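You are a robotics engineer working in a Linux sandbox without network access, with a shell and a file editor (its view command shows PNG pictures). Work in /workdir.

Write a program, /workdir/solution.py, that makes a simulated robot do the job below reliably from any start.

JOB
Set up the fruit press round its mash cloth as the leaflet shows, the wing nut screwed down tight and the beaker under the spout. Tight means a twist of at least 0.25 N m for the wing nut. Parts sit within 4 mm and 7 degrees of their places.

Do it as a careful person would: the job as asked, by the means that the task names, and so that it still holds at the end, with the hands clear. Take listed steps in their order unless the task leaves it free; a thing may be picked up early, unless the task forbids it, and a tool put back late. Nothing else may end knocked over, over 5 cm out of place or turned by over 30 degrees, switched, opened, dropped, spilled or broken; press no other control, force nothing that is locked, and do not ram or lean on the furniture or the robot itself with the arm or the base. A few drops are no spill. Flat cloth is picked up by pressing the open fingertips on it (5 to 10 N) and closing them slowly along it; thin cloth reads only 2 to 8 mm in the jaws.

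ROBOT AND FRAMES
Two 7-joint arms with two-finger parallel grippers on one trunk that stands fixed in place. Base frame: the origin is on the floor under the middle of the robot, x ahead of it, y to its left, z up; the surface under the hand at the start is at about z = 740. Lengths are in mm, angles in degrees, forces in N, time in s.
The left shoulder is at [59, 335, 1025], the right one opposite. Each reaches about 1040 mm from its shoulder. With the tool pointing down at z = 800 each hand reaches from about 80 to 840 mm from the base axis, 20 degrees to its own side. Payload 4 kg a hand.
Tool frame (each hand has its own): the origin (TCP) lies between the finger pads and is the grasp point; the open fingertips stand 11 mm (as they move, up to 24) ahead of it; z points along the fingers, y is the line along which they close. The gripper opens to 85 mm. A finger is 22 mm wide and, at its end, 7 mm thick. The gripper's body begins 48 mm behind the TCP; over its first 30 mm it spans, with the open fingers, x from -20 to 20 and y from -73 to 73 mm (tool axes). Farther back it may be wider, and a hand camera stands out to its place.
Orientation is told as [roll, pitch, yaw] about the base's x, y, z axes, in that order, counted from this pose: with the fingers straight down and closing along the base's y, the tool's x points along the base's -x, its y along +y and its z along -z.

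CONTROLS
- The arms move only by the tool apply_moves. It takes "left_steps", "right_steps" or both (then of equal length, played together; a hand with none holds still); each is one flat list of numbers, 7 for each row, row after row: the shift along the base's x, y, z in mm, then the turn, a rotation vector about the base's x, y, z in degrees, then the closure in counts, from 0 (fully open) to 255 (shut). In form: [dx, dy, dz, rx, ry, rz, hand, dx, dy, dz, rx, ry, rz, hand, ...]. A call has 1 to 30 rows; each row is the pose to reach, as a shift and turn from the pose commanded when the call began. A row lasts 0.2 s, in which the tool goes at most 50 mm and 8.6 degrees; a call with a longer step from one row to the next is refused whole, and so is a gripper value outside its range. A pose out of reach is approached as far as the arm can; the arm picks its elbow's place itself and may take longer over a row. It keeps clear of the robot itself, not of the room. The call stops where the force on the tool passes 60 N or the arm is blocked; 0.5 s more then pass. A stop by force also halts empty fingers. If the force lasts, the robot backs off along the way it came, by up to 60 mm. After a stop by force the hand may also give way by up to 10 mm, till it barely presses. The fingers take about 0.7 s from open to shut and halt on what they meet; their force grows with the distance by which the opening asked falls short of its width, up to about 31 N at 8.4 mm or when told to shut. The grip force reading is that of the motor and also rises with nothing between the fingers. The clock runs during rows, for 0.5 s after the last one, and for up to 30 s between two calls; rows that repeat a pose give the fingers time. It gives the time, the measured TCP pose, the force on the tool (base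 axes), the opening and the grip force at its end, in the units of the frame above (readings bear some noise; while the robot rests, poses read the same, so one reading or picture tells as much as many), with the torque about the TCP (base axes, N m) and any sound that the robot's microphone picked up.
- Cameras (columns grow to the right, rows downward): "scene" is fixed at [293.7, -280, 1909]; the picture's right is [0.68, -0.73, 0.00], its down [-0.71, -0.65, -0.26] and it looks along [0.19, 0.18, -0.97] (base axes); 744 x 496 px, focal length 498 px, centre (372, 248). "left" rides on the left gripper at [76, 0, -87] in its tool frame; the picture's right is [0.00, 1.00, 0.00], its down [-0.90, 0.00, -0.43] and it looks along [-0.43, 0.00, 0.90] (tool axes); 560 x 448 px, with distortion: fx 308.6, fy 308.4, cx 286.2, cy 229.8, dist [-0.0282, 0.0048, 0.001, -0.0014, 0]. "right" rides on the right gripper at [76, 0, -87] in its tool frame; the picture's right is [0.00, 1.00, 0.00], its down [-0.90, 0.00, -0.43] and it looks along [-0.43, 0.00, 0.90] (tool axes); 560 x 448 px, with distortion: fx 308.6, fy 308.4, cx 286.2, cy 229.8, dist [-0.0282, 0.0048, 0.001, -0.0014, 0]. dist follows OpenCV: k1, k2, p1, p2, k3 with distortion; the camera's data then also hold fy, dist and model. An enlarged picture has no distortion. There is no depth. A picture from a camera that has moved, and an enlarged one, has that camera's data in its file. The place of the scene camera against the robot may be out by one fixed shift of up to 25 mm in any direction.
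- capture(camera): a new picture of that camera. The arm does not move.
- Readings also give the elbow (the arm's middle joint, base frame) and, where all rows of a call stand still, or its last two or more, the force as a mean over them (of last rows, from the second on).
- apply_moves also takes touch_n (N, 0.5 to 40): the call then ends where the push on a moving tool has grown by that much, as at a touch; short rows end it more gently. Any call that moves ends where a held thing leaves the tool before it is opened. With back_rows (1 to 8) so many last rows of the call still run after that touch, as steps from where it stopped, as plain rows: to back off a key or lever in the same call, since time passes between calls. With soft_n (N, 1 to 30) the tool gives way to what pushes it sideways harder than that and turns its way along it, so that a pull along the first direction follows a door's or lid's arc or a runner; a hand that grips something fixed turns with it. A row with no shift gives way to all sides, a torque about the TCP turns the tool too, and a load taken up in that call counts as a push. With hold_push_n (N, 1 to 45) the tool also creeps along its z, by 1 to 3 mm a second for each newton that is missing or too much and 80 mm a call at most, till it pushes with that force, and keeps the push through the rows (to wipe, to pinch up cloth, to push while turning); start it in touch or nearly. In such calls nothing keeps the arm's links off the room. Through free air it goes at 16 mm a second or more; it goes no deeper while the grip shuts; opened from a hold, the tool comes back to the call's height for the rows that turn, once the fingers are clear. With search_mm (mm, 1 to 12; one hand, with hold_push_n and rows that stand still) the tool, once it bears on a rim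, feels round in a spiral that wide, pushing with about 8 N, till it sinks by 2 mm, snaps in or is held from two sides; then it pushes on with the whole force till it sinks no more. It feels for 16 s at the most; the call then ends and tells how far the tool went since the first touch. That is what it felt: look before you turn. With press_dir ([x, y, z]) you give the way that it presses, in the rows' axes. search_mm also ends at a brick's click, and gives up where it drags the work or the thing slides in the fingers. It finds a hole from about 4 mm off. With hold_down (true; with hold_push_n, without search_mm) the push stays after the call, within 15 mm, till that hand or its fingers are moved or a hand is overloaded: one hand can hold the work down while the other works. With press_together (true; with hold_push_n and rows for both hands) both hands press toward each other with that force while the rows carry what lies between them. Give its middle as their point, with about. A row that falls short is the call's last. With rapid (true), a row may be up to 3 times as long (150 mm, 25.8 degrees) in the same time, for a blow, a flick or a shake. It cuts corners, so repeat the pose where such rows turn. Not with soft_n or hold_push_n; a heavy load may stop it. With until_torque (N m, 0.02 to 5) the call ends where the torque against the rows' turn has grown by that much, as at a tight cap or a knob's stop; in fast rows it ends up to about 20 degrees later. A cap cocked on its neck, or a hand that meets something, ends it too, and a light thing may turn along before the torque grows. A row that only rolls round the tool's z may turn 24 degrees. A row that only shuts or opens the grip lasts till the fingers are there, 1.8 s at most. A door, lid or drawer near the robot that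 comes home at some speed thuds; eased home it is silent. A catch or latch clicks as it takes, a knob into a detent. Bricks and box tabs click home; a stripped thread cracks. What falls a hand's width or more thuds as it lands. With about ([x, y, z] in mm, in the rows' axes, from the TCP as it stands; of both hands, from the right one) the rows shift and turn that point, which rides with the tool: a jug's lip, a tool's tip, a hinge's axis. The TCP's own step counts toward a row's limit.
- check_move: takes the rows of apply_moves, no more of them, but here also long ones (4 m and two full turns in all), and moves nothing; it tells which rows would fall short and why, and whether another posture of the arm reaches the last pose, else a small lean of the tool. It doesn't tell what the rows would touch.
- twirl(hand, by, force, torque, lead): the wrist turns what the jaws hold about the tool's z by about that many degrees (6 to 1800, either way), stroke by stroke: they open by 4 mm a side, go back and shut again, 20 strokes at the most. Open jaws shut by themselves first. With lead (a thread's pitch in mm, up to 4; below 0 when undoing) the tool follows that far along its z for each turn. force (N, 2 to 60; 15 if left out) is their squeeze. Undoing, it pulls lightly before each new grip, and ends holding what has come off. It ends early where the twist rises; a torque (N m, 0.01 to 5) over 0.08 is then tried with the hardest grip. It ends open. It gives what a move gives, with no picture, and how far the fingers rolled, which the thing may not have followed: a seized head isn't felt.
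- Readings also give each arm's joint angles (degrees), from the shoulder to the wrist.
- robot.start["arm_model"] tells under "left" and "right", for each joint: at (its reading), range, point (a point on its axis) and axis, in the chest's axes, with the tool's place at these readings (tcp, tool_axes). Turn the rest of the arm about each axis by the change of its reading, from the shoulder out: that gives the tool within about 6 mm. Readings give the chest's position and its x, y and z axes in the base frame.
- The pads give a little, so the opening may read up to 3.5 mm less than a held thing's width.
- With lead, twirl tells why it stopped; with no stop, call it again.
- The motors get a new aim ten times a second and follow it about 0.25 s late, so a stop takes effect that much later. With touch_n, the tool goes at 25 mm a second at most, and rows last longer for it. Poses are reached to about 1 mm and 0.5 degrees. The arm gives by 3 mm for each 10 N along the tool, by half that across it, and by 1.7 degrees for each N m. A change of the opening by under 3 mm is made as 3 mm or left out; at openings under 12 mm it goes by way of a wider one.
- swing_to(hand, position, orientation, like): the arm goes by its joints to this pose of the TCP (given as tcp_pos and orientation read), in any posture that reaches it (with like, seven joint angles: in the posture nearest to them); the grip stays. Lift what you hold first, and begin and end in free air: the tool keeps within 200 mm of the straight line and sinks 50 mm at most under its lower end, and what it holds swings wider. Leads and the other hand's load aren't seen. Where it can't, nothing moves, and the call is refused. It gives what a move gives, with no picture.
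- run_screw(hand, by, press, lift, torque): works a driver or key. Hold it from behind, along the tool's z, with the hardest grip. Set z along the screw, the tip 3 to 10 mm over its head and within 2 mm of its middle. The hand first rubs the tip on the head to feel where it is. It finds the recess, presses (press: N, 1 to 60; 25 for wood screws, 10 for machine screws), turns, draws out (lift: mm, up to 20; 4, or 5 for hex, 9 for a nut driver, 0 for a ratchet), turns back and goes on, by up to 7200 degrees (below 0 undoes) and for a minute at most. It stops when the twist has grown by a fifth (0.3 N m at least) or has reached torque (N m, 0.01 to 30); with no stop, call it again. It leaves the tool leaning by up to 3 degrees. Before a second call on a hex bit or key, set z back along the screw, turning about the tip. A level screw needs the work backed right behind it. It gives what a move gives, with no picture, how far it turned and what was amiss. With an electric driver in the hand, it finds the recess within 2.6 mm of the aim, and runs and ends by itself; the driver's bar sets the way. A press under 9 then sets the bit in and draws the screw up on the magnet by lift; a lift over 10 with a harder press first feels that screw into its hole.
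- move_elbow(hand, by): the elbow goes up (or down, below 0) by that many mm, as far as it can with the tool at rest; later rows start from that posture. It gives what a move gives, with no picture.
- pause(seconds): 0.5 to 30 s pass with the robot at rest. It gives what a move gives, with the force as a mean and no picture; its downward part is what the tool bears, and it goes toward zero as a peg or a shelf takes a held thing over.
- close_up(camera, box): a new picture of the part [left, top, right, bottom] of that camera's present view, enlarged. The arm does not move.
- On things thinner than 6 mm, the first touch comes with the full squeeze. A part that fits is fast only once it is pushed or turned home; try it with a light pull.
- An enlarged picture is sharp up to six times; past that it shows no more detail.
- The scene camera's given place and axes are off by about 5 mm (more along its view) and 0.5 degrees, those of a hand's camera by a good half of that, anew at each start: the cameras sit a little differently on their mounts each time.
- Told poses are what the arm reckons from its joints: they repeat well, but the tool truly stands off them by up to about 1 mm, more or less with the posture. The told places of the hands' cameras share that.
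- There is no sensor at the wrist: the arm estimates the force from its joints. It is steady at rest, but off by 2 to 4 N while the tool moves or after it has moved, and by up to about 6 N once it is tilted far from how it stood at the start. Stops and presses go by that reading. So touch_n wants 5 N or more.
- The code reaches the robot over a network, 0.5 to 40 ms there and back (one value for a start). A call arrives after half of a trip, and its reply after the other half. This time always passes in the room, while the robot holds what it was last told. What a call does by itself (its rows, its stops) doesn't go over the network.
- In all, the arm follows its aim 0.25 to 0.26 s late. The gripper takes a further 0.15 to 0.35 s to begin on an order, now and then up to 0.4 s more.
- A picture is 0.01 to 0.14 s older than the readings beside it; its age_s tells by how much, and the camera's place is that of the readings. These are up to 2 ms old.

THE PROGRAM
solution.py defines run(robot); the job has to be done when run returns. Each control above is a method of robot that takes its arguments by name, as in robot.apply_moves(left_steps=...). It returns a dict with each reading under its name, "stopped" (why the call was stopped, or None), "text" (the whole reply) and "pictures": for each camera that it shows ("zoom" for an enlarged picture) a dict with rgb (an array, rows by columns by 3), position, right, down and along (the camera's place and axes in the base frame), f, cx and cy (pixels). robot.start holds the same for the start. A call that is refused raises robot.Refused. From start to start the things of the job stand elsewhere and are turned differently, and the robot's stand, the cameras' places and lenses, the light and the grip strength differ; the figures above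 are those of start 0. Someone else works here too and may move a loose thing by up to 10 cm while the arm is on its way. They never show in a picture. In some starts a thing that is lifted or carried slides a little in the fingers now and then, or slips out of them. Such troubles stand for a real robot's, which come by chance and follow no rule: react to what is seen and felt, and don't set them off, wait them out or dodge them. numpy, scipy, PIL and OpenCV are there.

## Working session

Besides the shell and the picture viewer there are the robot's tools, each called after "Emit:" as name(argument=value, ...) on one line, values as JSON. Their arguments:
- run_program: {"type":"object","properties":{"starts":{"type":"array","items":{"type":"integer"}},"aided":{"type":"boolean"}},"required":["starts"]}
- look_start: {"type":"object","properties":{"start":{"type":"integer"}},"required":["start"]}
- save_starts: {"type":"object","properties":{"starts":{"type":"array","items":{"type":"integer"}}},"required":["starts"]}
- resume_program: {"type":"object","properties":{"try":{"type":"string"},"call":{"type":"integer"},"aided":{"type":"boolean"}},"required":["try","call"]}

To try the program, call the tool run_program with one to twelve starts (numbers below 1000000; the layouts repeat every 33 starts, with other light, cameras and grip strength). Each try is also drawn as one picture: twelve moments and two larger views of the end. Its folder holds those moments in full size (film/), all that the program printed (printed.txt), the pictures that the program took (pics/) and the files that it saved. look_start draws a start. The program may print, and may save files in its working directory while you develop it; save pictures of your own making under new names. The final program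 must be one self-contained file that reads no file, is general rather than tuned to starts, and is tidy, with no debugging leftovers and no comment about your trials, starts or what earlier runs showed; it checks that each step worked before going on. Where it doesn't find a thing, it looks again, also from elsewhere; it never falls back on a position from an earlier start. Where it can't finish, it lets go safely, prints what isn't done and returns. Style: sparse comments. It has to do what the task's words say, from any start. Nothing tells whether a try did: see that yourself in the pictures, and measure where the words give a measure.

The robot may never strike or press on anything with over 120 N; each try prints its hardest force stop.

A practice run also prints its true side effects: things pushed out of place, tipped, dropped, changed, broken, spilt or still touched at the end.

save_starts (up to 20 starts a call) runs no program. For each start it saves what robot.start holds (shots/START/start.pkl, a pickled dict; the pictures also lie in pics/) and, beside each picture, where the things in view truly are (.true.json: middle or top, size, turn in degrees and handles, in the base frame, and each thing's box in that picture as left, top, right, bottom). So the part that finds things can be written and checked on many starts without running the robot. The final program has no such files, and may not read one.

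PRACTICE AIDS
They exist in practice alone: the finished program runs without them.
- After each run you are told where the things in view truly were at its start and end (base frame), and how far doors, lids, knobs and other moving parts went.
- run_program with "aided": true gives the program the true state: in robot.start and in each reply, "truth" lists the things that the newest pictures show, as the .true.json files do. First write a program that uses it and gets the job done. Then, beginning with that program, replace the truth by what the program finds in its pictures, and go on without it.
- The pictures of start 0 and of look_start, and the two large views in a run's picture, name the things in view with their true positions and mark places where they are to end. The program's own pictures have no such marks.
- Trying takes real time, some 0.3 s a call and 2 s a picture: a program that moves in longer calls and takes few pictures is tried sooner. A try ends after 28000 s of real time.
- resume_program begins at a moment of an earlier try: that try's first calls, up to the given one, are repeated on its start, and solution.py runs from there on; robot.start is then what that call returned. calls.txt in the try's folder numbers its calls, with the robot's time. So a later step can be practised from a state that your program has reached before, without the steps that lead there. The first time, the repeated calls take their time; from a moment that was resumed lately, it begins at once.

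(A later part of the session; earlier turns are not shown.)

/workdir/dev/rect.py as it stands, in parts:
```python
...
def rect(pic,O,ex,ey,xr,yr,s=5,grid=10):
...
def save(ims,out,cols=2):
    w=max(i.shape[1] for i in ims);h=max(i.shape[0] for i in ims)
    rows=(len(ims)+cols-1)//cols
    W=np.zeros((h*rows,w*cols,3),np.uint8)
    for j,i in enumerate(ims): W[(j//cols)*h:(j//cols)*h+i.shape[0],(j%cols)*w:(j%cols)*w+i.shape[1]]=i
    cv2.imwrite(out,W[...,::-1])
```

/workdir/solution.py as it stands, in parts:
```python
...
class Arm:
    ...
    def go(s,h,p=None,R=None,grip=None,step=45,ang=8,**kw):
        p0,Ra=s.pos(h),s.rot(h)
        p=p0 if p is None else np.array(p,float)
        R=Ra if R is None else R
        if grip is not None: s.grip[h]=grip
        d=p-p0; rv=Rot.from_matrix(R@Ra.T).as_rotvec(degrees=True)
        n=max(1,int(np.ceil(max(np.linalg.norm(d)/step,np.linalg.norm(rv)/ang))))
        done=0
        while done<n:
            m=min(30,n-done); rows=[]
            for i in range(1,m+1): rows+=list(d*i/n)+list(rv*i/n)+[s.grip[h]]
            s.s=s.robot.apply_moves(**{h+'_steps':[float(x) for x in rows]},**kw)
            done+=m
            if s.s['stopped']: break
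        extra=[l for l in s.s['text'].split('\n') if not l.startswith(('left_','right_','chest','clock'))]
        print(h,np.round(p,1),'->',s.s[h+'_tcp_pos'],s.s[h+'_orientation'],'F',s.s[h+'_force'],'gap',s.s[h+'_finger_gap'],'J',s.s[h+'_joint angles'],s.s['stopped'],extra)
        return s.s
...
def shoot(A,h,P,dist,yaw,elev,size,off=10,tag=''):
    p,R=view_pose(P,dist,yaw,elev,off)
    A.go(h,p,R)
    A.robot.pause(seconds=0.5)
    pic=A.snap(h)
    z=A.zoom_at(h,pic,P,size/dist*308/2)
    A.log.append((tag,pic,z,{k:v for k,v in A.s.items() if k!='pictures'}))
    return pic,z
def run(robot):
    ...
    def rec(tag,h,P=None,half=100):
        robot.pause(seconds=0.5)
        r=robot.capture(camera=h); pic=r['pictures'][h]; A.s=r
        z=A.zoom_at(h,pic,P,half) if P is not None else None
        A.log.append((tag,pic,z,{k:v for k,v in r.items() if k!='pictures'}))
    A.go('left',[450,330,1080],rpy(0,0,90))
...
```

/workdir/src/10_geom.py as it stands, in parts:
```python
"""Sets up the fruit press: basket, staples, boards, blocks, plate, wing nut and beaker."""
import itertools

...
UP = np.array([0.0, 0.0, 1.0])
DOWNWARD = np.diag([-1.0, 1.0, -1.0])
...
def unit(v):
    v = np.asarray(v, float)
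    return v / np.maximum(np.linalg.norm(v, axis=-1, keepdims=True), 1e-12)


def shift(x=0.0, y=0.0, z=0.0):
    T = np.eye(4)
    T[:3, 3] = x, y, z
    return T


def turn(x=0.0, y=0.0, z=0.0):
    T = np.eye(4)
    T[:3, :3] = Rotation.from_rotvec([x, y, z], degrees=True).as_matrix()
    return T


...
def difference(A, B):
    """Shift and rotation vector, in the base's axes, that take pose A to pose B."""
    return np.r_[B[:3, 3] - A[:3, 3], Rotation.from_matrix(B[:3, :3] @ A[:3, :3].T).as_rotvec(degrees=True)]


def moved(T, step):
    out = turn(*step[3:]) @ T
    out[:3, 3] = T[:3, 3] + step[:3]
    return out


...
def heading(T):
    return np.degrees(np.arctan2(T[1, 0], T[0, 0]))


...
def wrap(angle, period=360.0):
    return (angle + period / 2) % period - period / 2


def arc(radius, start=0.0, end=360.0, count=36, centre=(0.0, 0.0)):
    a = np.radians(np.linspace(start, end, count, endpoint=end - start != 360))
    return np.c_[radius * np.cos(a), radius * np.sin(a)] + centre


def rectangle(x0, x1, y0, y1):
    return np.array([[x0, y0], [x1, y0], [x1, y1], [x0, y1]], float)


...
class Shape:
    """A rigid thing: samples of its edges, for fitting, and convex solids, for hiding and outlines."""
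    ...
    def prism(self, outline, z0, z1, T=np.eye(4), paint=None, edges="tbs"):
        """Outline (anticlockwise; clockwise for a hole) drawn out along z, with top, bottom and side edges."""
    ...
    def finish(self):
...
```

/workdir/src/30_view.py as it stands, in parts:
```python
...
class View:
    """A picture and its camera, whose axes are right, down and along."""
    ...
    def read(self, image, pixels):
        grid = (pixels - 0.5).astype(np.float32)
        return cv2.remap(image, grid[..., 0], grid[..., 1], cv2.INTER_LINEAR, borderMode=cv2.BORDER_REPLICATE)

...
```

Emit:
run_program(starts=[0])

```text
start 0: the program crashed; ended at 21 s after 11 calls; force stops 0; side effects: none; picture: runs/006_start0/film.png
truly, at the start (base frame, mm): press base middle [626.0, -43.0, 863.0], turned -88.0 degrees; basket half middle [565.0, 147.0, 786.0], turned -82.0 degrees; locking staple middle [561.0, -223.0, 767.0], turned -107.0 degrees; basket half middle [635.0, 293.0, 786.0], turned 71.0 degrees; locking staple middle [542.0, -285.0, 767.0], turned -107.0 degrees; half board middle [402.0, 99.0, 753.0], turned -171.0 degrees; half board middle [433.0, 345.0, 753.0], turned -169.0 degrees; notched block middle [399.0, -41.0, 750.0], turned 79.0 degrees; notched block middle [452.0, -412.0, 750.0], turned -135.0 degrees; notched block middle [450.0, -255.0, 750.0], turned 156.0 degrees; notched block middle [519.0, -443.0, 750.0], turned 91.0 degrees; pressure plate middle [422.0, -517.0, 750.0], turned -137.0 degrees; juice beaker middle [690.0, -372.0, 766.0], turned 23.0 degrees; wing nut middle [566.0, -403.0, 755.0], turned -77.0 degrees; staple block middle [551.0, -254.0, 755.0], turned -107.0 degrees
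truly, at the end (base frame, mm): press base middle [626.0, -43.0, 863.0], turned -88.0 degrees; basket half middle [565.0, 147.0, 786.0], turned -82.0 degrees; basket half middle [635.0, 293.0, 786.0], turned 71.0 degrees; half board middle [402.0, 99.0, 753.0], turned -171.0 degrees; half board middle [433.0, 345.0, 753.0], turned -169.0 degrees; notched block middle [399.0, -41.0, 750.0], turned 79.0 degrees; notched block middle [452.0, -412.0, 750.0], turned -135.0 degrees; notched block middle [519.0, -443.0, 750.0], turned 91.0 degrees; pressure plate middle [422.0, -517.0, 750.0], turned -137.0 degrees; juice beaker middle [690.0, -372.0, 766.0], turned 23.0 degrees; wing nut middle [566.0, -403.0, 755.0], turned -77.0 degrees
left [ 450.  330. 1080.] -> [449.7, 330.1, 1079.5] [0.3, 0.0, 90.1] F [-0.6, -0.4, 0.3] gap 85.2 J [-17.1, 12.3, -21.4, 87.3, 4.4, 81.5, 85.4] None ["left joints allow a turn about the tool's z of: [140.0, -270.0]"]
left [ 450.  330. 1080.] -> [450.1, 329.7, 1081.0] [-0.3, -0.2, -180.0] F [0.7, 0.2, 0.0] gap 85.2 J [-7.1, 11.4, -8.9, 87.4, 2.0, 81.6, -2.0] None ["left joints allow a turn about the tool's z of: [230.0, -180.0]"]
swing [449.8, 34.0, 1189.9] [-0.1, -74.5, 90.4] [-3.4, 18.0, -16.7, 102.1, -77.4, 69.5, -64.0] 17.3
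left [ 450.  330. 1080.] -> [450.2, 330.3, 1079.1] [0.1, 0.1, 179.8] F [-1.5, 0.7, -0.8] gap 85.2 J [-7.4, 11.2, -8.9, 87.9, 1.7, 81.0, -1.4] None ["left joints allow a turn about the tool's z of: [230.0, -180.0]"]
left [ 450.2  330.3 1079.1] -> [450.1, 330.1, 1079.4] [0.1, 0.1, 179.8] F [-1.5, 0.8, -0.7] gap 85.2 J [-7.4, 11.2, -8.9, 87.9, 1.7, 81.0, -1.4] None ["left joints allow a turn about the tool's z of: [230.0, -180.0]"]
left [ 450.1  330.1 1079.4] -> [450.2, 330.1, 1079.3] [0.1, 0.1, 179.8] F [-1.5, 0.9, -0.6] gap 85.2 J [-7.4, 11.2, -8.9, 87.9, 1.7, 81.0, -1.4] None ["left joints allow a turn about the tool's z of: [230.0, -180.0]"]
Traceback (most recent call last):
  File "solution.py", line 78, in run
    A.go('left',grip=g); A.go('left',grip=g)
    ~~~~^^^^^^^^^^^^^^^
  File "solution.py", line 11, in go
    p0,Ra=s.pos(h),s.rot(h)
          ~~~~~^^^
  File "solution.py", line 8, in pos
    def pos(s,h): return np.array(s.s[h+'_tcp_pos'],float)
                                  ~~~^^^^^^^^^^^^^^
KeyError: 'left_tcp_pos'
```

```bash
cd /workdir; sed -i "s/        robot.pause(seconds=0.5)/        A.s=robot.pause(seconds=0.5)/; s/; pic=r\['pictures'\]\[h\]; A.s=r/; pic=r['pictures'][h]/; s/{k:v for k,v in r.items() if k!='pictures'}/{k:v for k,v in A.s.items() if k!='pictures'}/" solution.py; sed -i "s/^        print(h,np.round/        if 0: print(h,np.round/" solution.py; tail -22 solution.py | head -8
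```

```text
    def rec(tag,h,P=None,half=100):
        A.s=robot.pause(seconds=0.5)
        r=robot.capture(camera=h); pic=r['pictures'][h]
        z=A.zoom_at(h,pic,P,half) if P is not None else None
        A.log.append((tag,pic,z,{k:v for k,v in A.s.items() if k!='pictures'}))
    A.go('left',[450,330,1080],rpy(0,0,90))
    A.go('left',[450,330,1080],rpy(0,0,180))
    P=np.array([450,330,1140.])
```

Emit:
run_program(starts=[0])

```text
start 0: the program ran to its end; ended at 54 s after 62 calls; force stops 0; side effects: none; picture: runs/007_start0/film.png
truly, at the start (base frame, mm): press base middle [626.0, -43.0, 863.0], turned -88.0 degrees; basket half middle [565.0, 147.0, 786.0], turned -82.0 degrees; locking staple middle [561.0, -223.0, 767.0], turned -107.0 degrees; basket half middle [635.0, 293.0, 786.0], turned 71.0 degrees; locking staple middle [542.0, -285.0, 767.0], turned -107.0 degrees; half board middle [402.0, 99.0, 753.0], turned -171.0 degrees; half board middle [433.0, 345.0, 753.0], turned -169.0 degrees; notched block middle [399.0, -41.0, 750.0], turned 79.0 degrees; notched block middle [452.0, -412.0, 750.0], turned -135.0 degrees; notched block middle [450.0, -255.0, 750.0], turned 156.0 degrees; notched block middle [519.0, -443.0, 750.0], turned 91.0 degrees; pressure plate middle [422.0, -517.0, 750.0], turned -137.0 degrees; juice beaker middle [690.0, -372.0, 766.0], turned 23.0 degrees; wing nut middle [566.0, -403.0, 755.0], turned -77.0 degrees; staple block middle [551.0, -254.0, 755.0], turned -107.0 degrees
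truly, at the end (base frame, mm): press base middle [626.0, -43.0, 863.0], turned -88.0 degrees; basket half middle [565.0, 147.0, 786.0], turned -82.0 degrees; basket half middle [635.0, 293.0, 786.0], turned 71.0 degrees; half board middle [402.0, 99.0, 753.0], turned -171.0 degrees; half board middle [433.0, 345.0, 753.0], turned -169.0 degrees; notched block middle [399.0, -41.0, 750.0], turned 79.0 degrees; notched block middle [452.0, -412.0, 750.0], turned -135.0 degrees; notched block middle [519.0, -443.0, 750.0], turned 91.0 degrees; pressure plate middle [422.0, -517.0, 750.0], turned -137.0 degrees; juice beaker middle [690.0, -372.0, 766.0], turned 23.0 degrees; wing nut middle [566.0, -403.0, 755.0], turned -77.0 degrees
swing [449.8, 34.0, 1189.9] [-0.1, -74.5, 90.4] [-3.4, 18.0, -16.7, 102.1, -77.4, 69.5, -64.0] 17.3
{'stopped': None, 'text': 'left hand would fall short: row 1 (row 1: joint 4, 6 at its end (1 is at the shoulder); short by 248.0 mm and 1.0 degrees; no clear posture reaches the last pose from here)', 'left hand would fall short': 'row 1 (row 1: joint 4, 6 at its end (1 is at the shoulder); short by 248.0 mm and 1.0 degrees; no clear posture reaches the last pose from here)', 'pictures': {}}
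{'stopped': None, 'text': 'every row is in reach', 'every row is in reach': '', 'pictures': {}}
```

```bash
cd /workdir; python3 - <<'E'
import sys; sys.path.insert(0,'/workdir/dev')
from rect import *
L=pickle.load(open('/workdir/runs/007_start0/log.pkl','rb'))
print([(i,l[0],l[3]['left_finger_gap']) for i,l in enumerate(L)])
ims=[]
for i in (7,10,0):
    l=L[i]; p=np.array(l[3]['left_tcp_pos'])
    off=0 if i==0 else 11
    ims.append(rect(l[2],p+[0,-off,0],[1,0,0],[0,0,1],(-110 if i==0 else -80,110 if i==0 else 80),(-30,160),4,10))
ims.append(rect(L[-1][2],p,[1,0,0],[0,0,1],(-150,150),(-30,350),2,20))
save(ims,'/tmp/m.png')
E
```

```text
[(0, 'grip180_0', 85.2), (1, 'own0', 85.2), (2, 'own110', 48.5), (3, 'own170', 28.5), (4, 'grip180_215', 13.2), (5, 'own215', 13.2), (6, 'own255', 0.0), (7, 'grip270_0', 84.8), (8, 'grip270_110', 48.8), (9, 'grip270_170', 28.8), (10, 'grip270_215', 12.8), (11, 'grip270_255', 0.0), (12, 'all', 0.0)]
```

View /tmp/m.png

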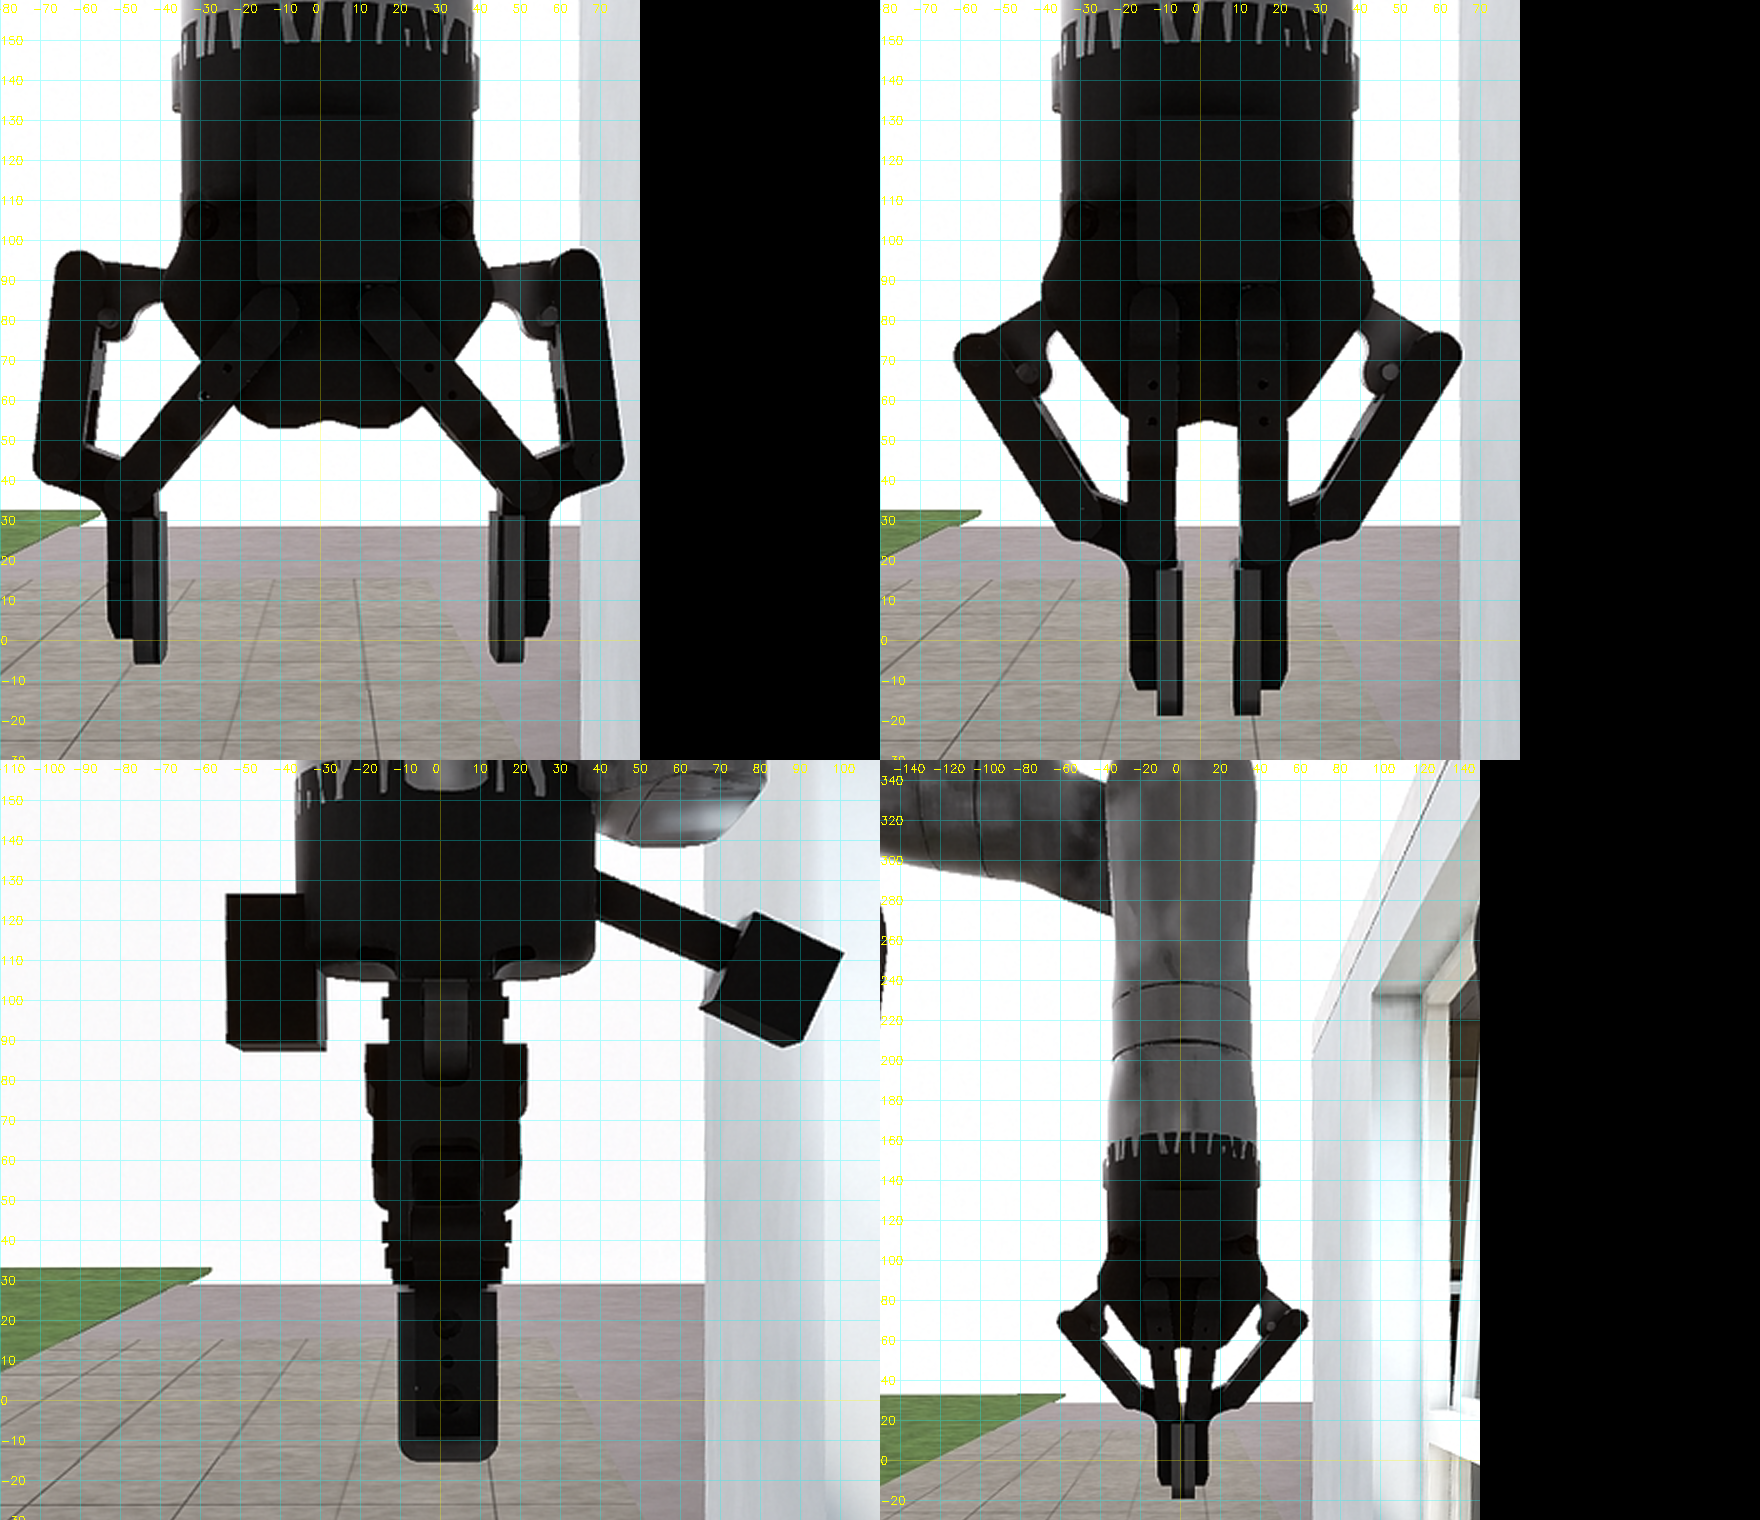

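```bash
cd /workdir; cat > src/25_hand.py <<'E'
# ---------------------------------------------------------------- the robot's own geometry

SHOULDER = np.array([60.0, 330.0, 1024.7])
UPPER_ARM, FOREARM, HAND_LENGTH = 421.0, 314.3, 309.5
LENS = np.array([76.0, 0.0, -87.0])
LENS_TILT = 25.5
OPEN = 85.2
SIDES = {"left": 1, "right": -1}


def fingertip(gap):
    """How far the fingertips stand ahead of the TCP at this opening."""
    return np.sqrt(57.0 ** 2 - (37.0 - (OPEN - gap) / 2) ** 2) - 32.4


def finger_outlines(gap):
    """Outlines in the tool's (y, z), with their half widths along x, of one finger's pieces."""
    y, z = gap / 2, fingertip(gap)
    swing = np.radians(45.0 * (OPEN - gap) / OPEN - 7)
    knuckle = np.array([30.6 + 31.7 * np.cos(swing), -83.0 + 31.7 * np.sin(swing)])
    joint = np.array([y + 6.0, z - 44.0])
    return [(rectangle(y, y + 7, z - 37.5, z), 11.0),
            (rectangle(y + 7, y + 13.5, z - 42, z - 6.5), 8.5),
            (np.array([(y + 13.5, z - 39), (y + 13.5, z - 54), (y + 28, z - 54), (y + 28, z - 44.5)]), 13.5),
            (np.r_[arc(6.5, count=8, centre=(y + 25, z - 50)), arc(6.5, count=8, centre=knuckle)], 13.5),
            (np.r_[arc(6.0, count=8, centre=joint), arc(6.0, count=8, centre=(13, -77))], 15.5)]


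@functools.lru_cache(maxsize=None)
def gripper_shape(gap):
    """The fingers as the hand's own camera sees them."""
    shape = Shape(1.5)
    for side in (0, 180):
        frame = turn(z=side) @ turn(z=90) @ turn(x=90)
        for outline, half in finger_outlines(gap):
            shape.prism(outline, -half, half, frame, "dark", edges="")
    return shape.finish()


@functools.lru_cache(maxsize=None)
def gripper_balls(gap):
    """Balls (x, y, z, radius) in the tool's frame that stand for the hand, its camera and the wrist."""
    balls = []
    for outline, half in finger_outlines(gap):
        ring = outline[ConvexHull(outline).vertices]
        for a, b in zip(ring, np.roll(ring, -1, 0)):
            for s in np.arange(0, 1, 1 / np.ceil(np.linalg.norm(b - a) / 8)):
                y, z = a + s * (b - a)
                balls += [(x, k * y, z, 0) for x in (-half, 0, half) for k in (1, -1)]
    for z, width, half in ((-54, 18, 13.5), (-66, 27, 13.5), (-78, 35, 13.5), (-92, 32, 10)):
        balls += [(x, y, z, 6) for x in (-half, half) for y in np.linspace(-width, width, 7)]
    balls += [(x, y, -108, 9) for x, y in arc(29, count=12)]
    balls += [(-44, y, z, 13) for y in (-7, 7) for z in (-93, -116)]
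    balls += [(82, 0, -100, 22), (55, 0, -116, 9), (60, -22, -160, 28), (60, 22, -160, 28)]
    balls += [(0, 0, -z, 42) for z in range(140, 320, 28)]
    return np.array(balls, float)


def posture(side, poses):
    """Wrist distance, the last three joint angles and the elbow for these tool poses, elbow up."""
    mirror = np.array([1.0, side, 1.0])
    axes = poses[..., :3, :3] * mirror[:, None] * mirror
    wrist = poses[..., :3, 3] * mirror - HAND_LENGTH * axes[..., 2] - SHOULDER
    span = np.linalg.norm(wrist, axis=-1)
    out = unit(wrist)
    rise = unit(UP - out[..., 2:] * out)
    cos = np.clip((UPPER_ARM ** 2 + span ** 2 - FOREARM ** 2) / (2 * UPPER_ARM * span), -1, 1)[..., None]
    elbow = UPPER_ARM * (cos * out + np.sqrt(1 - cos ** 2) * rise)
    fore, hinge = unit(wrist - elbow), np.cross(rise, out)
    local = np.stack([np.cross(hinge, fore), hinge, fore], -2) @ (axes * [-1, -1, 1])
    roll = np.degrees(np.arctan2(local[..., 1, 2], local[..., 0, 2]))
    bend = np.degrees(np.arccos(np.clip(local[..., 2, 2], -1, 1)))
    spin = np.degrees(np.arctan2(local[..., 2, 1], -local[..., 2, 0]))
    return span, roll, bend, spin, (elbow + SHOULDER) * mirror


def strain(side, poses, in_passing=False):
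    """Zero for a pose that comes easily to the arm, one at the edge of what it should be asked."""
    span, roll, bend, spin, _ = posture(side, poses)
    terms = [(span - 660) / 58, (310 - span) / 40, (bend - 100) / 12, (35 - bend) / 20, (np.abs(roll) - 70) / 35]
    if in_passing:
        return np.maximum(np.max(terms, axis=0), 0) / 1.12
    return np.maximum(np.max(terms + [(np.abs(spin) - 140) / 27], axis=0), 0)


def bearing(side, position):
    return np.degrees(np.arctan2(position[..., 1] - side * SHOULDER[1], position[..., 0] - SHOULDER[0]))


def to_course(side, pose, last_joint=None):
    """Position, spin and lean of a pose; the spin counts from the wrist's stop, so blends never cross it."""
    pointing = pose[:3, 2]
    lean = Rotation.from_rotvec(unit(np.cross(-UP, pointing)) * np.arccos(np.clip(-pointing[2], -1, 1)))
    yaw = heading(lean.inv().as_matrix() @ pose[:3, :3] @ DOWNWARD)
    rough = 180 - side * (posture(side, pose)[3] if last_joint is None else last_joint)
    spin = rough + wrap(yaw - bearing(side, pose[:3, 3]) - rough)
    return np.r_[pose[:3, 3], spin, (lean.as_rotvec(degrees=True) @ turn(z=yaw)[:3, :3])[:2]]


def from_course(side, courses):
    courses = np.atleast_2d(courses)
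    yaw = courses[:, 3] + bearing(side, courses[:, :3])
    turns = (Rotation.from_rotvec(yaw[:, None] * UP, degrees=True)
             * Rotation.from_rotvec(np.c_[courses[:, 4:], np.zeros(len(courses))], degrees=True))
    poses = np.tile(np.eye(4), (len(courses), 1, 1))
    poses[:, :3, :3] = turns.as_matrix() @ DOWNWARD
    poses[:, :3, 3] = courses[:, :3]
    return poses


def tool_pose(position, yaw, pitch=0.0):
    pose = shift(*position) @ turn(z=yaw) @ turn(y=pitch)
    pose[:3, :3] = pose[:3, :3] @ DOWNWARD
    return pose


def viewpoint(target, distance, yaw, elevation, above_centre=8.0):
    """The tool pose whose camera looks at the target from this distance, heading and elevation."""
    pose = tool_pose((0, 0, 0), yaw, LENS_TILT - 90 + elevation - above_centre)
    eye = target - distance * (turn(z=yaw) @ turn(y=elevation))[:3, 0]
    pose[:3, 3] = eye - pose[:3, :3] @ LENS
    return pose


E
sed -i 's/^import itertools/import functools\nimport itertools/' src/10_geom.py
cat > src/50_rig.py <<'E'
# ---------------------------------------------------------------- the robot's controls

class Arm:
    """One arm with its gripper and camera."""

    def __init__(self, rig, name):
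        self.rig, self.name, self.side = rig, name, SIDES[name]
        self.mount = np.eye(4)
        self.closure = 0
        self.aim = self.pose
        self.load = None

    def reading(self, what):
        return self.rig.readings[f"{self.name}_{what}"]

    @property
    def pose(self):
        pose = shift(*self.reading("tcp_pos"))
        pose[:3, :3] = Rotation.from_euler("xyz", self.reading("orientation"), degrees=True).as_matrix() @ DOWNWARD
        return pose

    @property
    def gap(self):
        return self.reading("finger_gap")

    @property
    def force(self):
        return np.array(self.reading("force"))

    @property
    def course(self):
        return to_course(self.side, self.pose, self.reading("joint angles")[6])

    def rows(self, poses):
        rows, last = [], np.zeros(3)
        for pose in poses:
            step = difference(self.aim, pose)
            other = step[3:] - 360 * unit(step[3:])
            last = min(step[3:], other, key=lambda r: np.linalg.norm(r - last))
            rows += [*step[:3], *last, self.closure]
        return {f"{self.name}_steps": [round(float(v), 3) for v in rows]}

    def play(self, poses, **options):
        """Runs through the poses, one a row; tells why it ended early, or None."""
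        for first in range(0, len(poses), 30):
            chunk = poses[first:first + 30]
            reply = self.rig.call("apply_moves", **self.rows(chunk), **options)
            trouble = reply["stopped"] or ("out of reach" if "out of reach" in reply["text"] else None)
            self.aim = self.pose if trouble else chunk[-1]
            if trouble:
                return trouble
        return None

    def paced(self, courses, speed):
        """Rows through these courses that start and end gently."""
        poses = []
        for a, b in zip(courses, courses[1:]):
            fine = from_course(self.side, np.linspace(a, b, 9))
            steps = np.array([difference(p, q) for p, q in zip(fine, fine[1:])])
            count = 8 * max(np.linalg.norm(steps[:, :3], axis=1).max() / speed,
                            np.linalg.norm(steps[:, 3:], axis=1).max() / min(8.0, speed / 3))
            pace = np.minimum(np.arange(1, np.ceil(count) + 3), np.arange(np.ceil(count) + 2, 0, -1)).clip(0, 3)
            while pace.sum() < 3 * count:
                pace = np.insert(pace, len(pace) // 2, min(3, pace.max() + 1))
            share = np.cumsum(pace) / pace.sum()
            poses += list(from_course(self.side, a + share[:, None] * (b - a)))
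        return poses

    def glide(self, goal, speed=20.0, **options):
        """A short straight move; speed in mm a row."""
        step = difference(self.aim, goal)
        count = int(np.ceil(max(np.linalg.norm(step[:3]) / speed, np.linalg.norm(step[3:]) / 6, 1)))
        return self.play([moved(self.aim, step * (i + 1) / count) for i in range(count)], **options)

    def set_gap(self, gap):
        self.closure = int(np.clip(round((OPEN - gap) / 0.334), 0, 255))
        return self.play([self.aim] * 2)

    def look(self):
        view = View(self.rig.robot.capture(camera=self.name)["pictures"][self.name], self.name, self.mount)
        view.tool = self.pose
        view.screens.append((gripper_shape(round(self.gap)), view.tool, 1.5))
        return view


class Rig:
    def __init__(self, robot):
        self.robot = robot
        self.readings = robot.start
        self.arms = [Arm(self, name) for name in SIDES]

    def call(self, control, **arguments):
        self.readings = getattr(self.robot, control)(**arguments)
        return self.readings


E
cat > dev/mk.sh <<'E'
#!/bin/bash
# usage: mk.sh experiment.py  -> solution.py
cd /workdir; cat src/*.py dev/rec.py "$@" > solution.py
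E
chmod +x dev/mk.sh
cat > dev/rec.py <<'E'
import pickle, time, traceback
class Recorder:
    def __init__(s, robot):
        s._r=robot; s.start=robot.start; s.Refused=robot.Refused; s.log=[('start',{},robot.start,0)]; s.t0=time.time()
    def __getattr__(s, name):
        def f(**kw):
            try: r=getattr(s._r,name)(**kw)
            except s.Refused as e:
                s.log.append((name,kw,('refused',str(e)),time.time()-s.t0)); raise
            s.log.append((name,kw,r,time.time()-s.t0)); return r
        return f
    def dump(s): pickle.dump(s.log,open('log.pkl','wb'))
def recorded(fn):
    def run(robot):
        r=Recorder(robot)
        try: fn(r)
        except Exception: traceback.print_exc(file=__import__('sys').stdout)
        finally: r.dump(); print('real time',round(time.time()-r.t0),'cpu',round(time.process_time()))
    return run
E
cat > dev/e1.py <<'E'
def exp(robot):
    rig=Rig(robot); L,R=rig.arms
    def go(a,T,via=()):
        tr=a.play(a.paced([a.course]+[to_course(a.side,v) for v in via]+[to_course(a.side,T)],45))
        print(a.name,T[:3,3].round(),tr,'err',difference(T,a.pose).round(2),'J',a.reading('joint angles'),'pred',np.round(posture(a.side,T)[:4]))
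    go(L,tool_pose((330,520,1080),130))
    C=np.array([488,34,840.])
    n=0
    for yaw,el,d in ((-20,75,330),(-60,65,330),(-110,70,330),(-170,80,330),(-240,75,330),(-290,55,330),(-300,35,330),(-20,40,330)):
        T=viewpoint(C,d,yaw,el)
        print('strain',strain(-1,T).round(2))
        if strain(-1,T)>1: continue
        go(R,T); R.look()
        if n in (0,5,6):
            for box in ([180,60,380,220],[180,160,380,320]): robot.close_up(camera='right',box=box)
        n+=1
    rig.call('pause',seconds=2); print('after pause',difference(T,R.pose).round(2))
    for s in ([.3,0,0],[.3,0,0],[.3,0,0],[-.3,0,0],[-.3,0,0],[0,.5,0],[0,.5,0],[0,-.5,0],[0,0,.5],[0,0,-.5],[0,0,-1],[1,0,0],[-1,0,0]):
        p=R.pose; R.glide(shift(*s)@R.aim); print(s,difference(p,R.pose).round(2),R.force)
    go(R,tool_pose((330,-520,1080),-130))
    C=np.array([599,227,800.])
    for yaw,el,d in ((20,70,230),(90,60,230),(170,70,230),(270,55,230),(320,50,230)):
        T=viewpoint(C,d,yaw,el)
        print('strain',strain(1,T).round(2))
        if strain(1,T)>1: continue
        go(L,T); L.look()
    C=np.array([408,237,755.])
    for yaw,el,d in ((20,70,200),(90,60,200),(170,70,200),(270,60,200)):
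        T=viewpoint(C,d,yaw,el)
        print('strain',strain(1,T).round(2))
        if strain(1,T)>1: continue
        go(L,T); L.look()
    for g in (60,40,27,14,6,0):
        L.set_gap(g); print(g,L.gap); L.look()
run=recorded(exp)
E
dev/mk.sh dev/e1.py; python3 solution.py && python3 - <<'E'
exec(open('/workdir/solution.py').read())
for i in range(20):
    s=pickle.load(open(f'/workdir/shots/{i}/start.pkl','rb'))
    class Rb: start=s
    rig=Rig(Rb)
    print(i,[ (a.course.round(), np.abs(difference(from_course(a.side,a.course)[0],a.pose)).max().round(4)) for a in rig.arms]) if i in (0,4,18) else None
print([fingertip(g).round(1) for g in (85.2,50,28,13,0)], len(gripper_balls(14)))
E
```

```text
0 [(array([ 428.,  167., 1132.,   24.,    0.,    0.]), np.float64(0.0)), (array([ 409., -210., 1105.,  341.,    0.,    0.]), np.float64(0.0))]
4 [(array([ 434.,  328., 1094.,  360.,    0.,   -0.]), np.float64(0.0)), (array([ 475., -562., 1111.,   29.,    0.,    0.]), np.float64(0.0))]
18 [(array([ 471.,  270., 1082.,    8.,    0.,    0.]), np.float64(0.0)), (array([ 325., -555., 1060.,   40.,    0.,    0.]), np.float64(0.0))]
[np.float64(11.0), np.float64(21.2), np.float64(24.0), np.float64(24.6), np.float64(24.3)] 551
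```

Emit:
run_program(starts=[2])

```text
start 2: the program ran to its end; ended at 85 s after 69 calls; force stops 0; side effects: none; picture: runs/008_start2/film.png
truly, at the start (base frame, mm): press base middle [516.0, 35.0, 863.0], turned 91.0 degrees; basket half middle [599.0, 227.0, 786.0], turned 94.0 degrees; locking staple middle [603.0, -146.0, 767.0], turned -117.0 degrees; basket half middle [442.0, 443.0, 786.0], turned -15.0 degrees; locking staple middle [574.0, -203.0, 767.0], turned -117.0 degrees; half board middle [408.0, 237.0, 753.0], turned -5.0 degrees; half board middle [607.0, 417.0, 753.0], turned -121.0 degrees; notched block middle [399.0, -132.0, 750.0], turned -153.0 degrees; notched block middle [730.0, -102.0, 750.0], turned -68.0 degrees; notched block middle [535.0, -416.0, 750.0], turned -131.0 degrees; notched block middle [453.0, -191.0, 750.0], turned 11.0 degrees; pressure plate middle [454.0, -289.0, 750.0], turned 59.0 degrees; juice beaker middle [735.0, -333.0, 766.0], turned 54.0 degrees; wing nut middle [611.0, -306.0, 755.0], turned -90.0 degrees; staple block middle [588.0, -175.0, 755.0], turned -117.0 degrees
truly, at the end (base frame, mm): press base middle [516.0, 35.0, 863.0], turned 91.0 degrees; basket half middle [599.0, 227.0, 786.0], turned 94.0 degrees; locking staple middle [603.0, -146.0, 767.0], turned -117.0 degrees; basket half middle [442.0, 443.0, 786.0], turned -15.0 degrees; locking staple middle [574.0, -203.0, 767.0], turned -117.0 degrees; half board middle [408.0, 237.0, 753.0], turned -5.0 degrees; half board middle [607.0, 417.0, 753.0], turned -121.0 degrees; notched block middle [399.0, -132.0, 750.0], turned -153.0 degrees; notched block middle [730.0, -102.0, 750.0], turned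 -68.0 degrees; notched block middle [535.0, -416.0, 750.0], turned -131.0 degrees; notched block middle [453.0, -191.0, 750.0], turned 11.0 degrees; pressure plate middle [454.0, -289.0, 750.0], turned 59.0 degrees; juice beaker middle [735.0, -333.0, 766.0], turned 54.0 degrees; wing nut middle [611.0, -306.0, 755.0], turned -90.0 degrees
2, -1.7, 117.6, -16.9] pred [552.  34.  74.  75.]
after pause [  24.69  -86.15   -5.58   -2.88   -0.15 -130.03]
[0.3, 0, 0] [0. 0. 0. 0. 0. 0.] [-0.8  0.8 -1.7]
[0.3, 0, 0] [ 0.8  -0.5   0.2  -0.07 -0.04  0.06] [-0.5  1.  -1.8]
[0.3, 0, 0] [ 0.5   0.6   0.    0.02  0.13 -0.06] [-0.2  1.1 -1.4]
[-0.3, 0, 0] [ 0.    0.    0.    0.05 -0.09  0.  ] [-0.2  1.1 -1.4]
[-0.3, 0, 0] [-0.7 -0.7  0.3  0.   0.   0. ] [ 0.7  0.8 -1.3]
[0, 0.5, 0] [ 0.1   1.3  -0.1  -0.07 -0.04  0.06] [ 1.   1.  -1.3]
[0, 0.5, 0] [ 0.    0.    0.    0.07  0.04 -0.06] [ 0.8  1.1 -1.2]
[0, -0.5, 0] [0. 0. 0. 0. 0. 0.] [ 0.9  1.  -1.2]
[0, 0, 0.5] [0.1 0.  0.  0.  0.  0. ] [ 0.9  1.  -1.1]
[0, 0, -0.5] [-0.1  0.   0.   0.   0.   0. ] [ 1.   1.  -1.3]
[0, 0, -1] [ 0.3  0.2 -1.1  0.   0.   0. ] [ 1.1  0.6 -1.2]
[1, 0, 0] [ 0.6 -0.9 -0.1  0.   0.   0. ] [ 0.9  0.7 -1.4]
[-1, 0, 0] [-0.8   0.8   0.1  -0.07 -0.04  0.06] [ 0.8  0.2 -1.8]
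right [ 330. -520. 1080.] None err [ 0.1  -0.2   1.    0.08 -0.06  0.2 ] J [-25.3, 2.5, 10.8, 97.5, -0.6, 80.0, 86.4] pred [492.   0.  80.  85.]
strain 0.29
left [600. 227. 933.] None err [0.51 0.04 0.17 0.09 0.03 0.  ] J [-1.8, 38.7, -24.0, 75.9, 17.8, 66.9, 136.0] pred [580.   1.  65. 148.]
strain 0.0
left [599. 205. 931.] None err [-0.8   0.47  0.1  -0.2   0.1  -0.08] J [17.8, 41.2, -3.0, 69.0, 14.0, 74.6, 65.7] pred [609.  12.  74.  67.]
strain 0.0
left [598. 227. 933.] None err [-0.56  0.52  0.27 -0.   -0.   -0.  ] J [16.3, 39.2, 10.8, 71.4, -7.1, 72.6, 4.5] pred [602.  -0.  72.  -1.]
strain 0.0
left [599. 260. 928.] None err [ 0.4   0.32 -0.39 -0.1  -0.19  0.16] J [12.8, 38.9, 27.5, 79.2, -36.2, 72.2, -66.9] pred [575. -19.  66. -80.]
strain 0.0
left [565. 255. 925.] None err [-0.24  0.    0.5  -0.01  0.14 -0.14] J [27.1, 27.0, 38.8, 106.2, -48.2, 46.3, -100.9] pred [ 454.  -25.   36. -121.]
strain 0.11
left [419. 241. 859.] None err [-0.64  0.43  0.16  0.07 -0.19 -0.2 ] J [-7.2, 25.7, -29.4, 118.1, 22.4, 39.2, 123.2] pred [386.   2.  37. 143.]
strain 0.0
left [408. 230. 860.] None err [ 0.4   0.17  0.38 -0.2  -0.1  -0.12] J [20.9, 26.1, -5.9, 114.1, 18.9, 47.0, 49.9] pred [410.  16.  46.  53.]
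strain 0.0
left [397. 239. 859.] None err [-0.55  0.73  0.26 -0.08  0.12 -0.2 ] J [21.9, 22.9, 9.6, 118.2, -5.9, 41.9, 1.7] pred [390.  -0.  42.  -5.]
strain 0.0
left [408. 244. 860.] None err [ 0.4   0.43  0.08  0.1  -0.1  -0.28] J [23.6, 23.6, 27.1, 121.6, -34.8, 43.1, -61.2] pred [375. -21.  38. -77.]
60 60.5
40 40.3
27 27.4
14 14.4
6 6.8
0 0.0
real time 53 cpu 1
```

```bash
cd /workdir; head -18 runs/008_start2/printed.txt; python3 - <<'E'
import pickle
L=pickle.load(open('/workdir/runs/008_start2/log.pkl','rb'))
t=0
for n,kw,r,tt in L[:32]:
    ex=[l for l in r['text'].split('\n') if not l.startswith(('left_','right_','chest','clock'))]
    print(n,round(tt-t,1),r.get('clock'),r['stopped'],r.get('right_joint angles'),ex); t=tt
E
```

```text
left [ 330.  520. 1080.] None err [-0.2   0.2   0.2  -0.15 -0.13  0.1 ] J [-32.7, 2.7, 3.1, 97.5, -0.4, 79.8, 85.7] pred [492.   0.  80.  85.]
strain 0.06
right [ 476.   39. 1069.] None err [-0.02 -0.84  0.58 -0.19  0.07  0.01] J [27.2, 39.5, -32.2, 50.4, 17.5, 95.5, 108.3] pred [664.  -2.  94. 120.]
strain 0.34
right [ 462.   80. 1063.] None err [-0.42 -0.29  0.55 -0.04 -0.14 -0.19] J [41.9, 41.6, -20.0, 45.0, 20.1, 98.2, 64.7] pred [680.   7.  97.  71.]
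strain 0.65
right [ 499.   65. 1066.] None err [-0.24 -0.05 -0.6   0.03  0.09  0.1 ] J [38.6, 44.7, -12.5, 36.9, 9.8, 101.3, 24.1] pred [698.   1. 101.  28.]
strain 0.0
right [ 481.   33. 1069.] None err [-0.31  0.56  0.49  0.12 -0.08  0.21] J [42.4, 29.5, -0.8, 63.2, 4.5, 80.9, -33.4] pred [629.   4.  81. -33.]
strain 0.06
right [ 495.   23. 1069.] None err [-0.04  0.2   0.28 -0.05  0.09 -0.  ] J [46.3, 36.2, 13.7, 51.8, -5.6, 93.1, -95.4] pred [ 664.    2.   93. -100.]
strain 0.0
right [ 457.  -51. 1050.] None err [-1.1   0.17  0.6   0.06 -0.12 -0.13] J [43.3, 15.0, 20.6, 91.5, -20.0, 63.1, -126.6] pred [ 522.  -13.   62. -133.]
strain 0.02
right [ 409. -102. 1007.] None err [-0.77 -0.08  0.48  0.26 -0.15 -0.2 ] J [33.5, 1.5, 20.3, 126.8, -51.7, 35.2, -94.5] pred [348. -50.  35. -96.]
strain 0.0
right [ 355.   83. 1020.] out of reach err [  24.99  -86.35   -6.08   -3.     -0.16 -130.03] J [37.3, 49.4, -10.5, 47.2, -1.7, 117.6, -16.9] pred [552.  34.  74.  75.]
after pause [  24.69  -86.15   -5.58   -2.88   -0.15 -130.03]
start 0 0.0 None [0.9, 21.0, -39.2, 82.0, 13.2, 81.6, 139.9] []
apply_moves 1.9 4.5 None [0.9, 21.0, -39.2, 82.0, 13.2, 81.6, 139.9] ["left joints allow a turn about the tool's z of: [90.0, -260.0]"]
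apply_moves 1.0 7.0 None [27.2, 39.5, -32.2, 50.4, 17.5, 95.5, 108.3] ["right joints allow a turn about the tool's z of: [310.0, -80.0]"]
capture 0.7 None None None ['taken']
close_up 0.4 None None None ['2.74 times; it has an f, cx and cy of its own']
close_up 0.3 None None None ['2.77 times; it has an f, cx and cy of its own']
apply_moves 0.9 9.2 None [41.9, 41.6, -20.0, 45.0, 20.1, 98.2, 64.7] ["right joints allow a turn about the tool's z of: [260.0, -120.0]"]
capture 0.5 None None None ['taken']
apply_moves 1.3 12.4 None [38.6, 44.7, -12.5, 36.9, 9.8, 101.3, 24.1] ["right joints allow a turn about the tool's z of: [210.0, -160.0]"]
capture 0.7 None None None ['taken']
apply_moves 1.1 14.9 None [42.4, 29.5, -0.8, 63.2, 4.5, 80.9, -33.4] ["right joints allow a turn about the tool's z of: [160.0, -230.0]"]
capture 0.6 None None None ['taken']
apply_moves 1.2 17.7 None [46.3, 36.2, 13.7, 51.8, -5.6, 93.1, -95.4] ["right joints allow a turn about the tool's z of: [90.0, -290.0]"]
capture 0.7 None None None ['taken']
apply_moves 1.0 20.0 None [43.3, 15.0, 20.6, 91.5, -20.0, 63.1, -126.6] ["right joints allow a turn about the tool's z of: [50.0, -360.0]"]
capture 0.7 None None None ['taken']
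close_up 0.4 None None None ['2.74 times; it has an f, cx and cy of its own']
close_up 0.4 None None None ['2.77 times; it has an f, cx and cy of its own']
apply_moves 0.7 21.7 None [33.5, 1.5, 20.3, 126.8, -51.7, 35.2, -94.5] ["right joints allow a turn about the tool's z of: [80.0, -270.0]"]
capture 0.6 None None None ['taken']
close_up 0.4 None None None ['2.74 times; it has an f, cx and cy of its own']
close_up 0.4 None None None ['2.77 times; it has an f, cx and cy of its own']
apply_moves 2.2 26.5 None [37.3, 49.4, -10.5, 47.2, -1.7, 117.6, -16.9] ['right hand out of reach, approached as far as the arm can: row 21 (row 21: joint 6 at its end (1 is at the shoulder); short by 4.0 mm and 6.0 degrees)', "right joints allow a turn about the tool's z of: [160.0, -200.0]"]
capture 0.8 None None None ['taken']
pause 1.0 29.1 None [37.3, 49.3, -10.5, 47.2, -1.7, 117.6, -17.0] []
apply_moves 0.3 29.8 None [37.3, 49.3, -10.5, 47.2, -1.7, 117.6, -17.0] ["right joints allow a turn about the tool's z of: [160.0, -200.0]"]
apply_moves 0.3 30.5 None [36.6, 49.5, -12.3, 47.1, -0.6, 117.6, -17.6] ["right joints allow a turn about the tool's z of: [160.0, -200.0]"]
apply_moves 0.3 31.2 None [36.6, 49.7, -12.3, 46.7, -0.7, 117.8, -17.6] ["right joints allow a turn about the tool's z of: [160.0, -200.0]"]
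apply_moves 0.3 31.9 None [36.6, 49.7, -12.3, 46.8, -0.7, 117.8, -17.6] ["right joints allow a turn about the tool's z of: [160.0, -200.0]"]
apply_moves 0.5 32.7 None [36.6, 49.5, -12.3, 47.1, -0.7, 117.6, -17.6] ["right joints allow a turn about the tool's z of: [160.0, -200.0]"]
apply_moves 0.4 33.4 None [36.7, 49.6, -12.3, 46.8, -0.7, 117.8, -17.7] ["right joints allow a turn about the tool's z of: [160.0, -200.0]"]
apply_moves 0.4 34.1 None [36.7, 49.6, -12.3, 46.8, -0.7, 117.8, -17.7] ["right joints allow a turn about the tool's z of: [160.0, -200.0]"]
```

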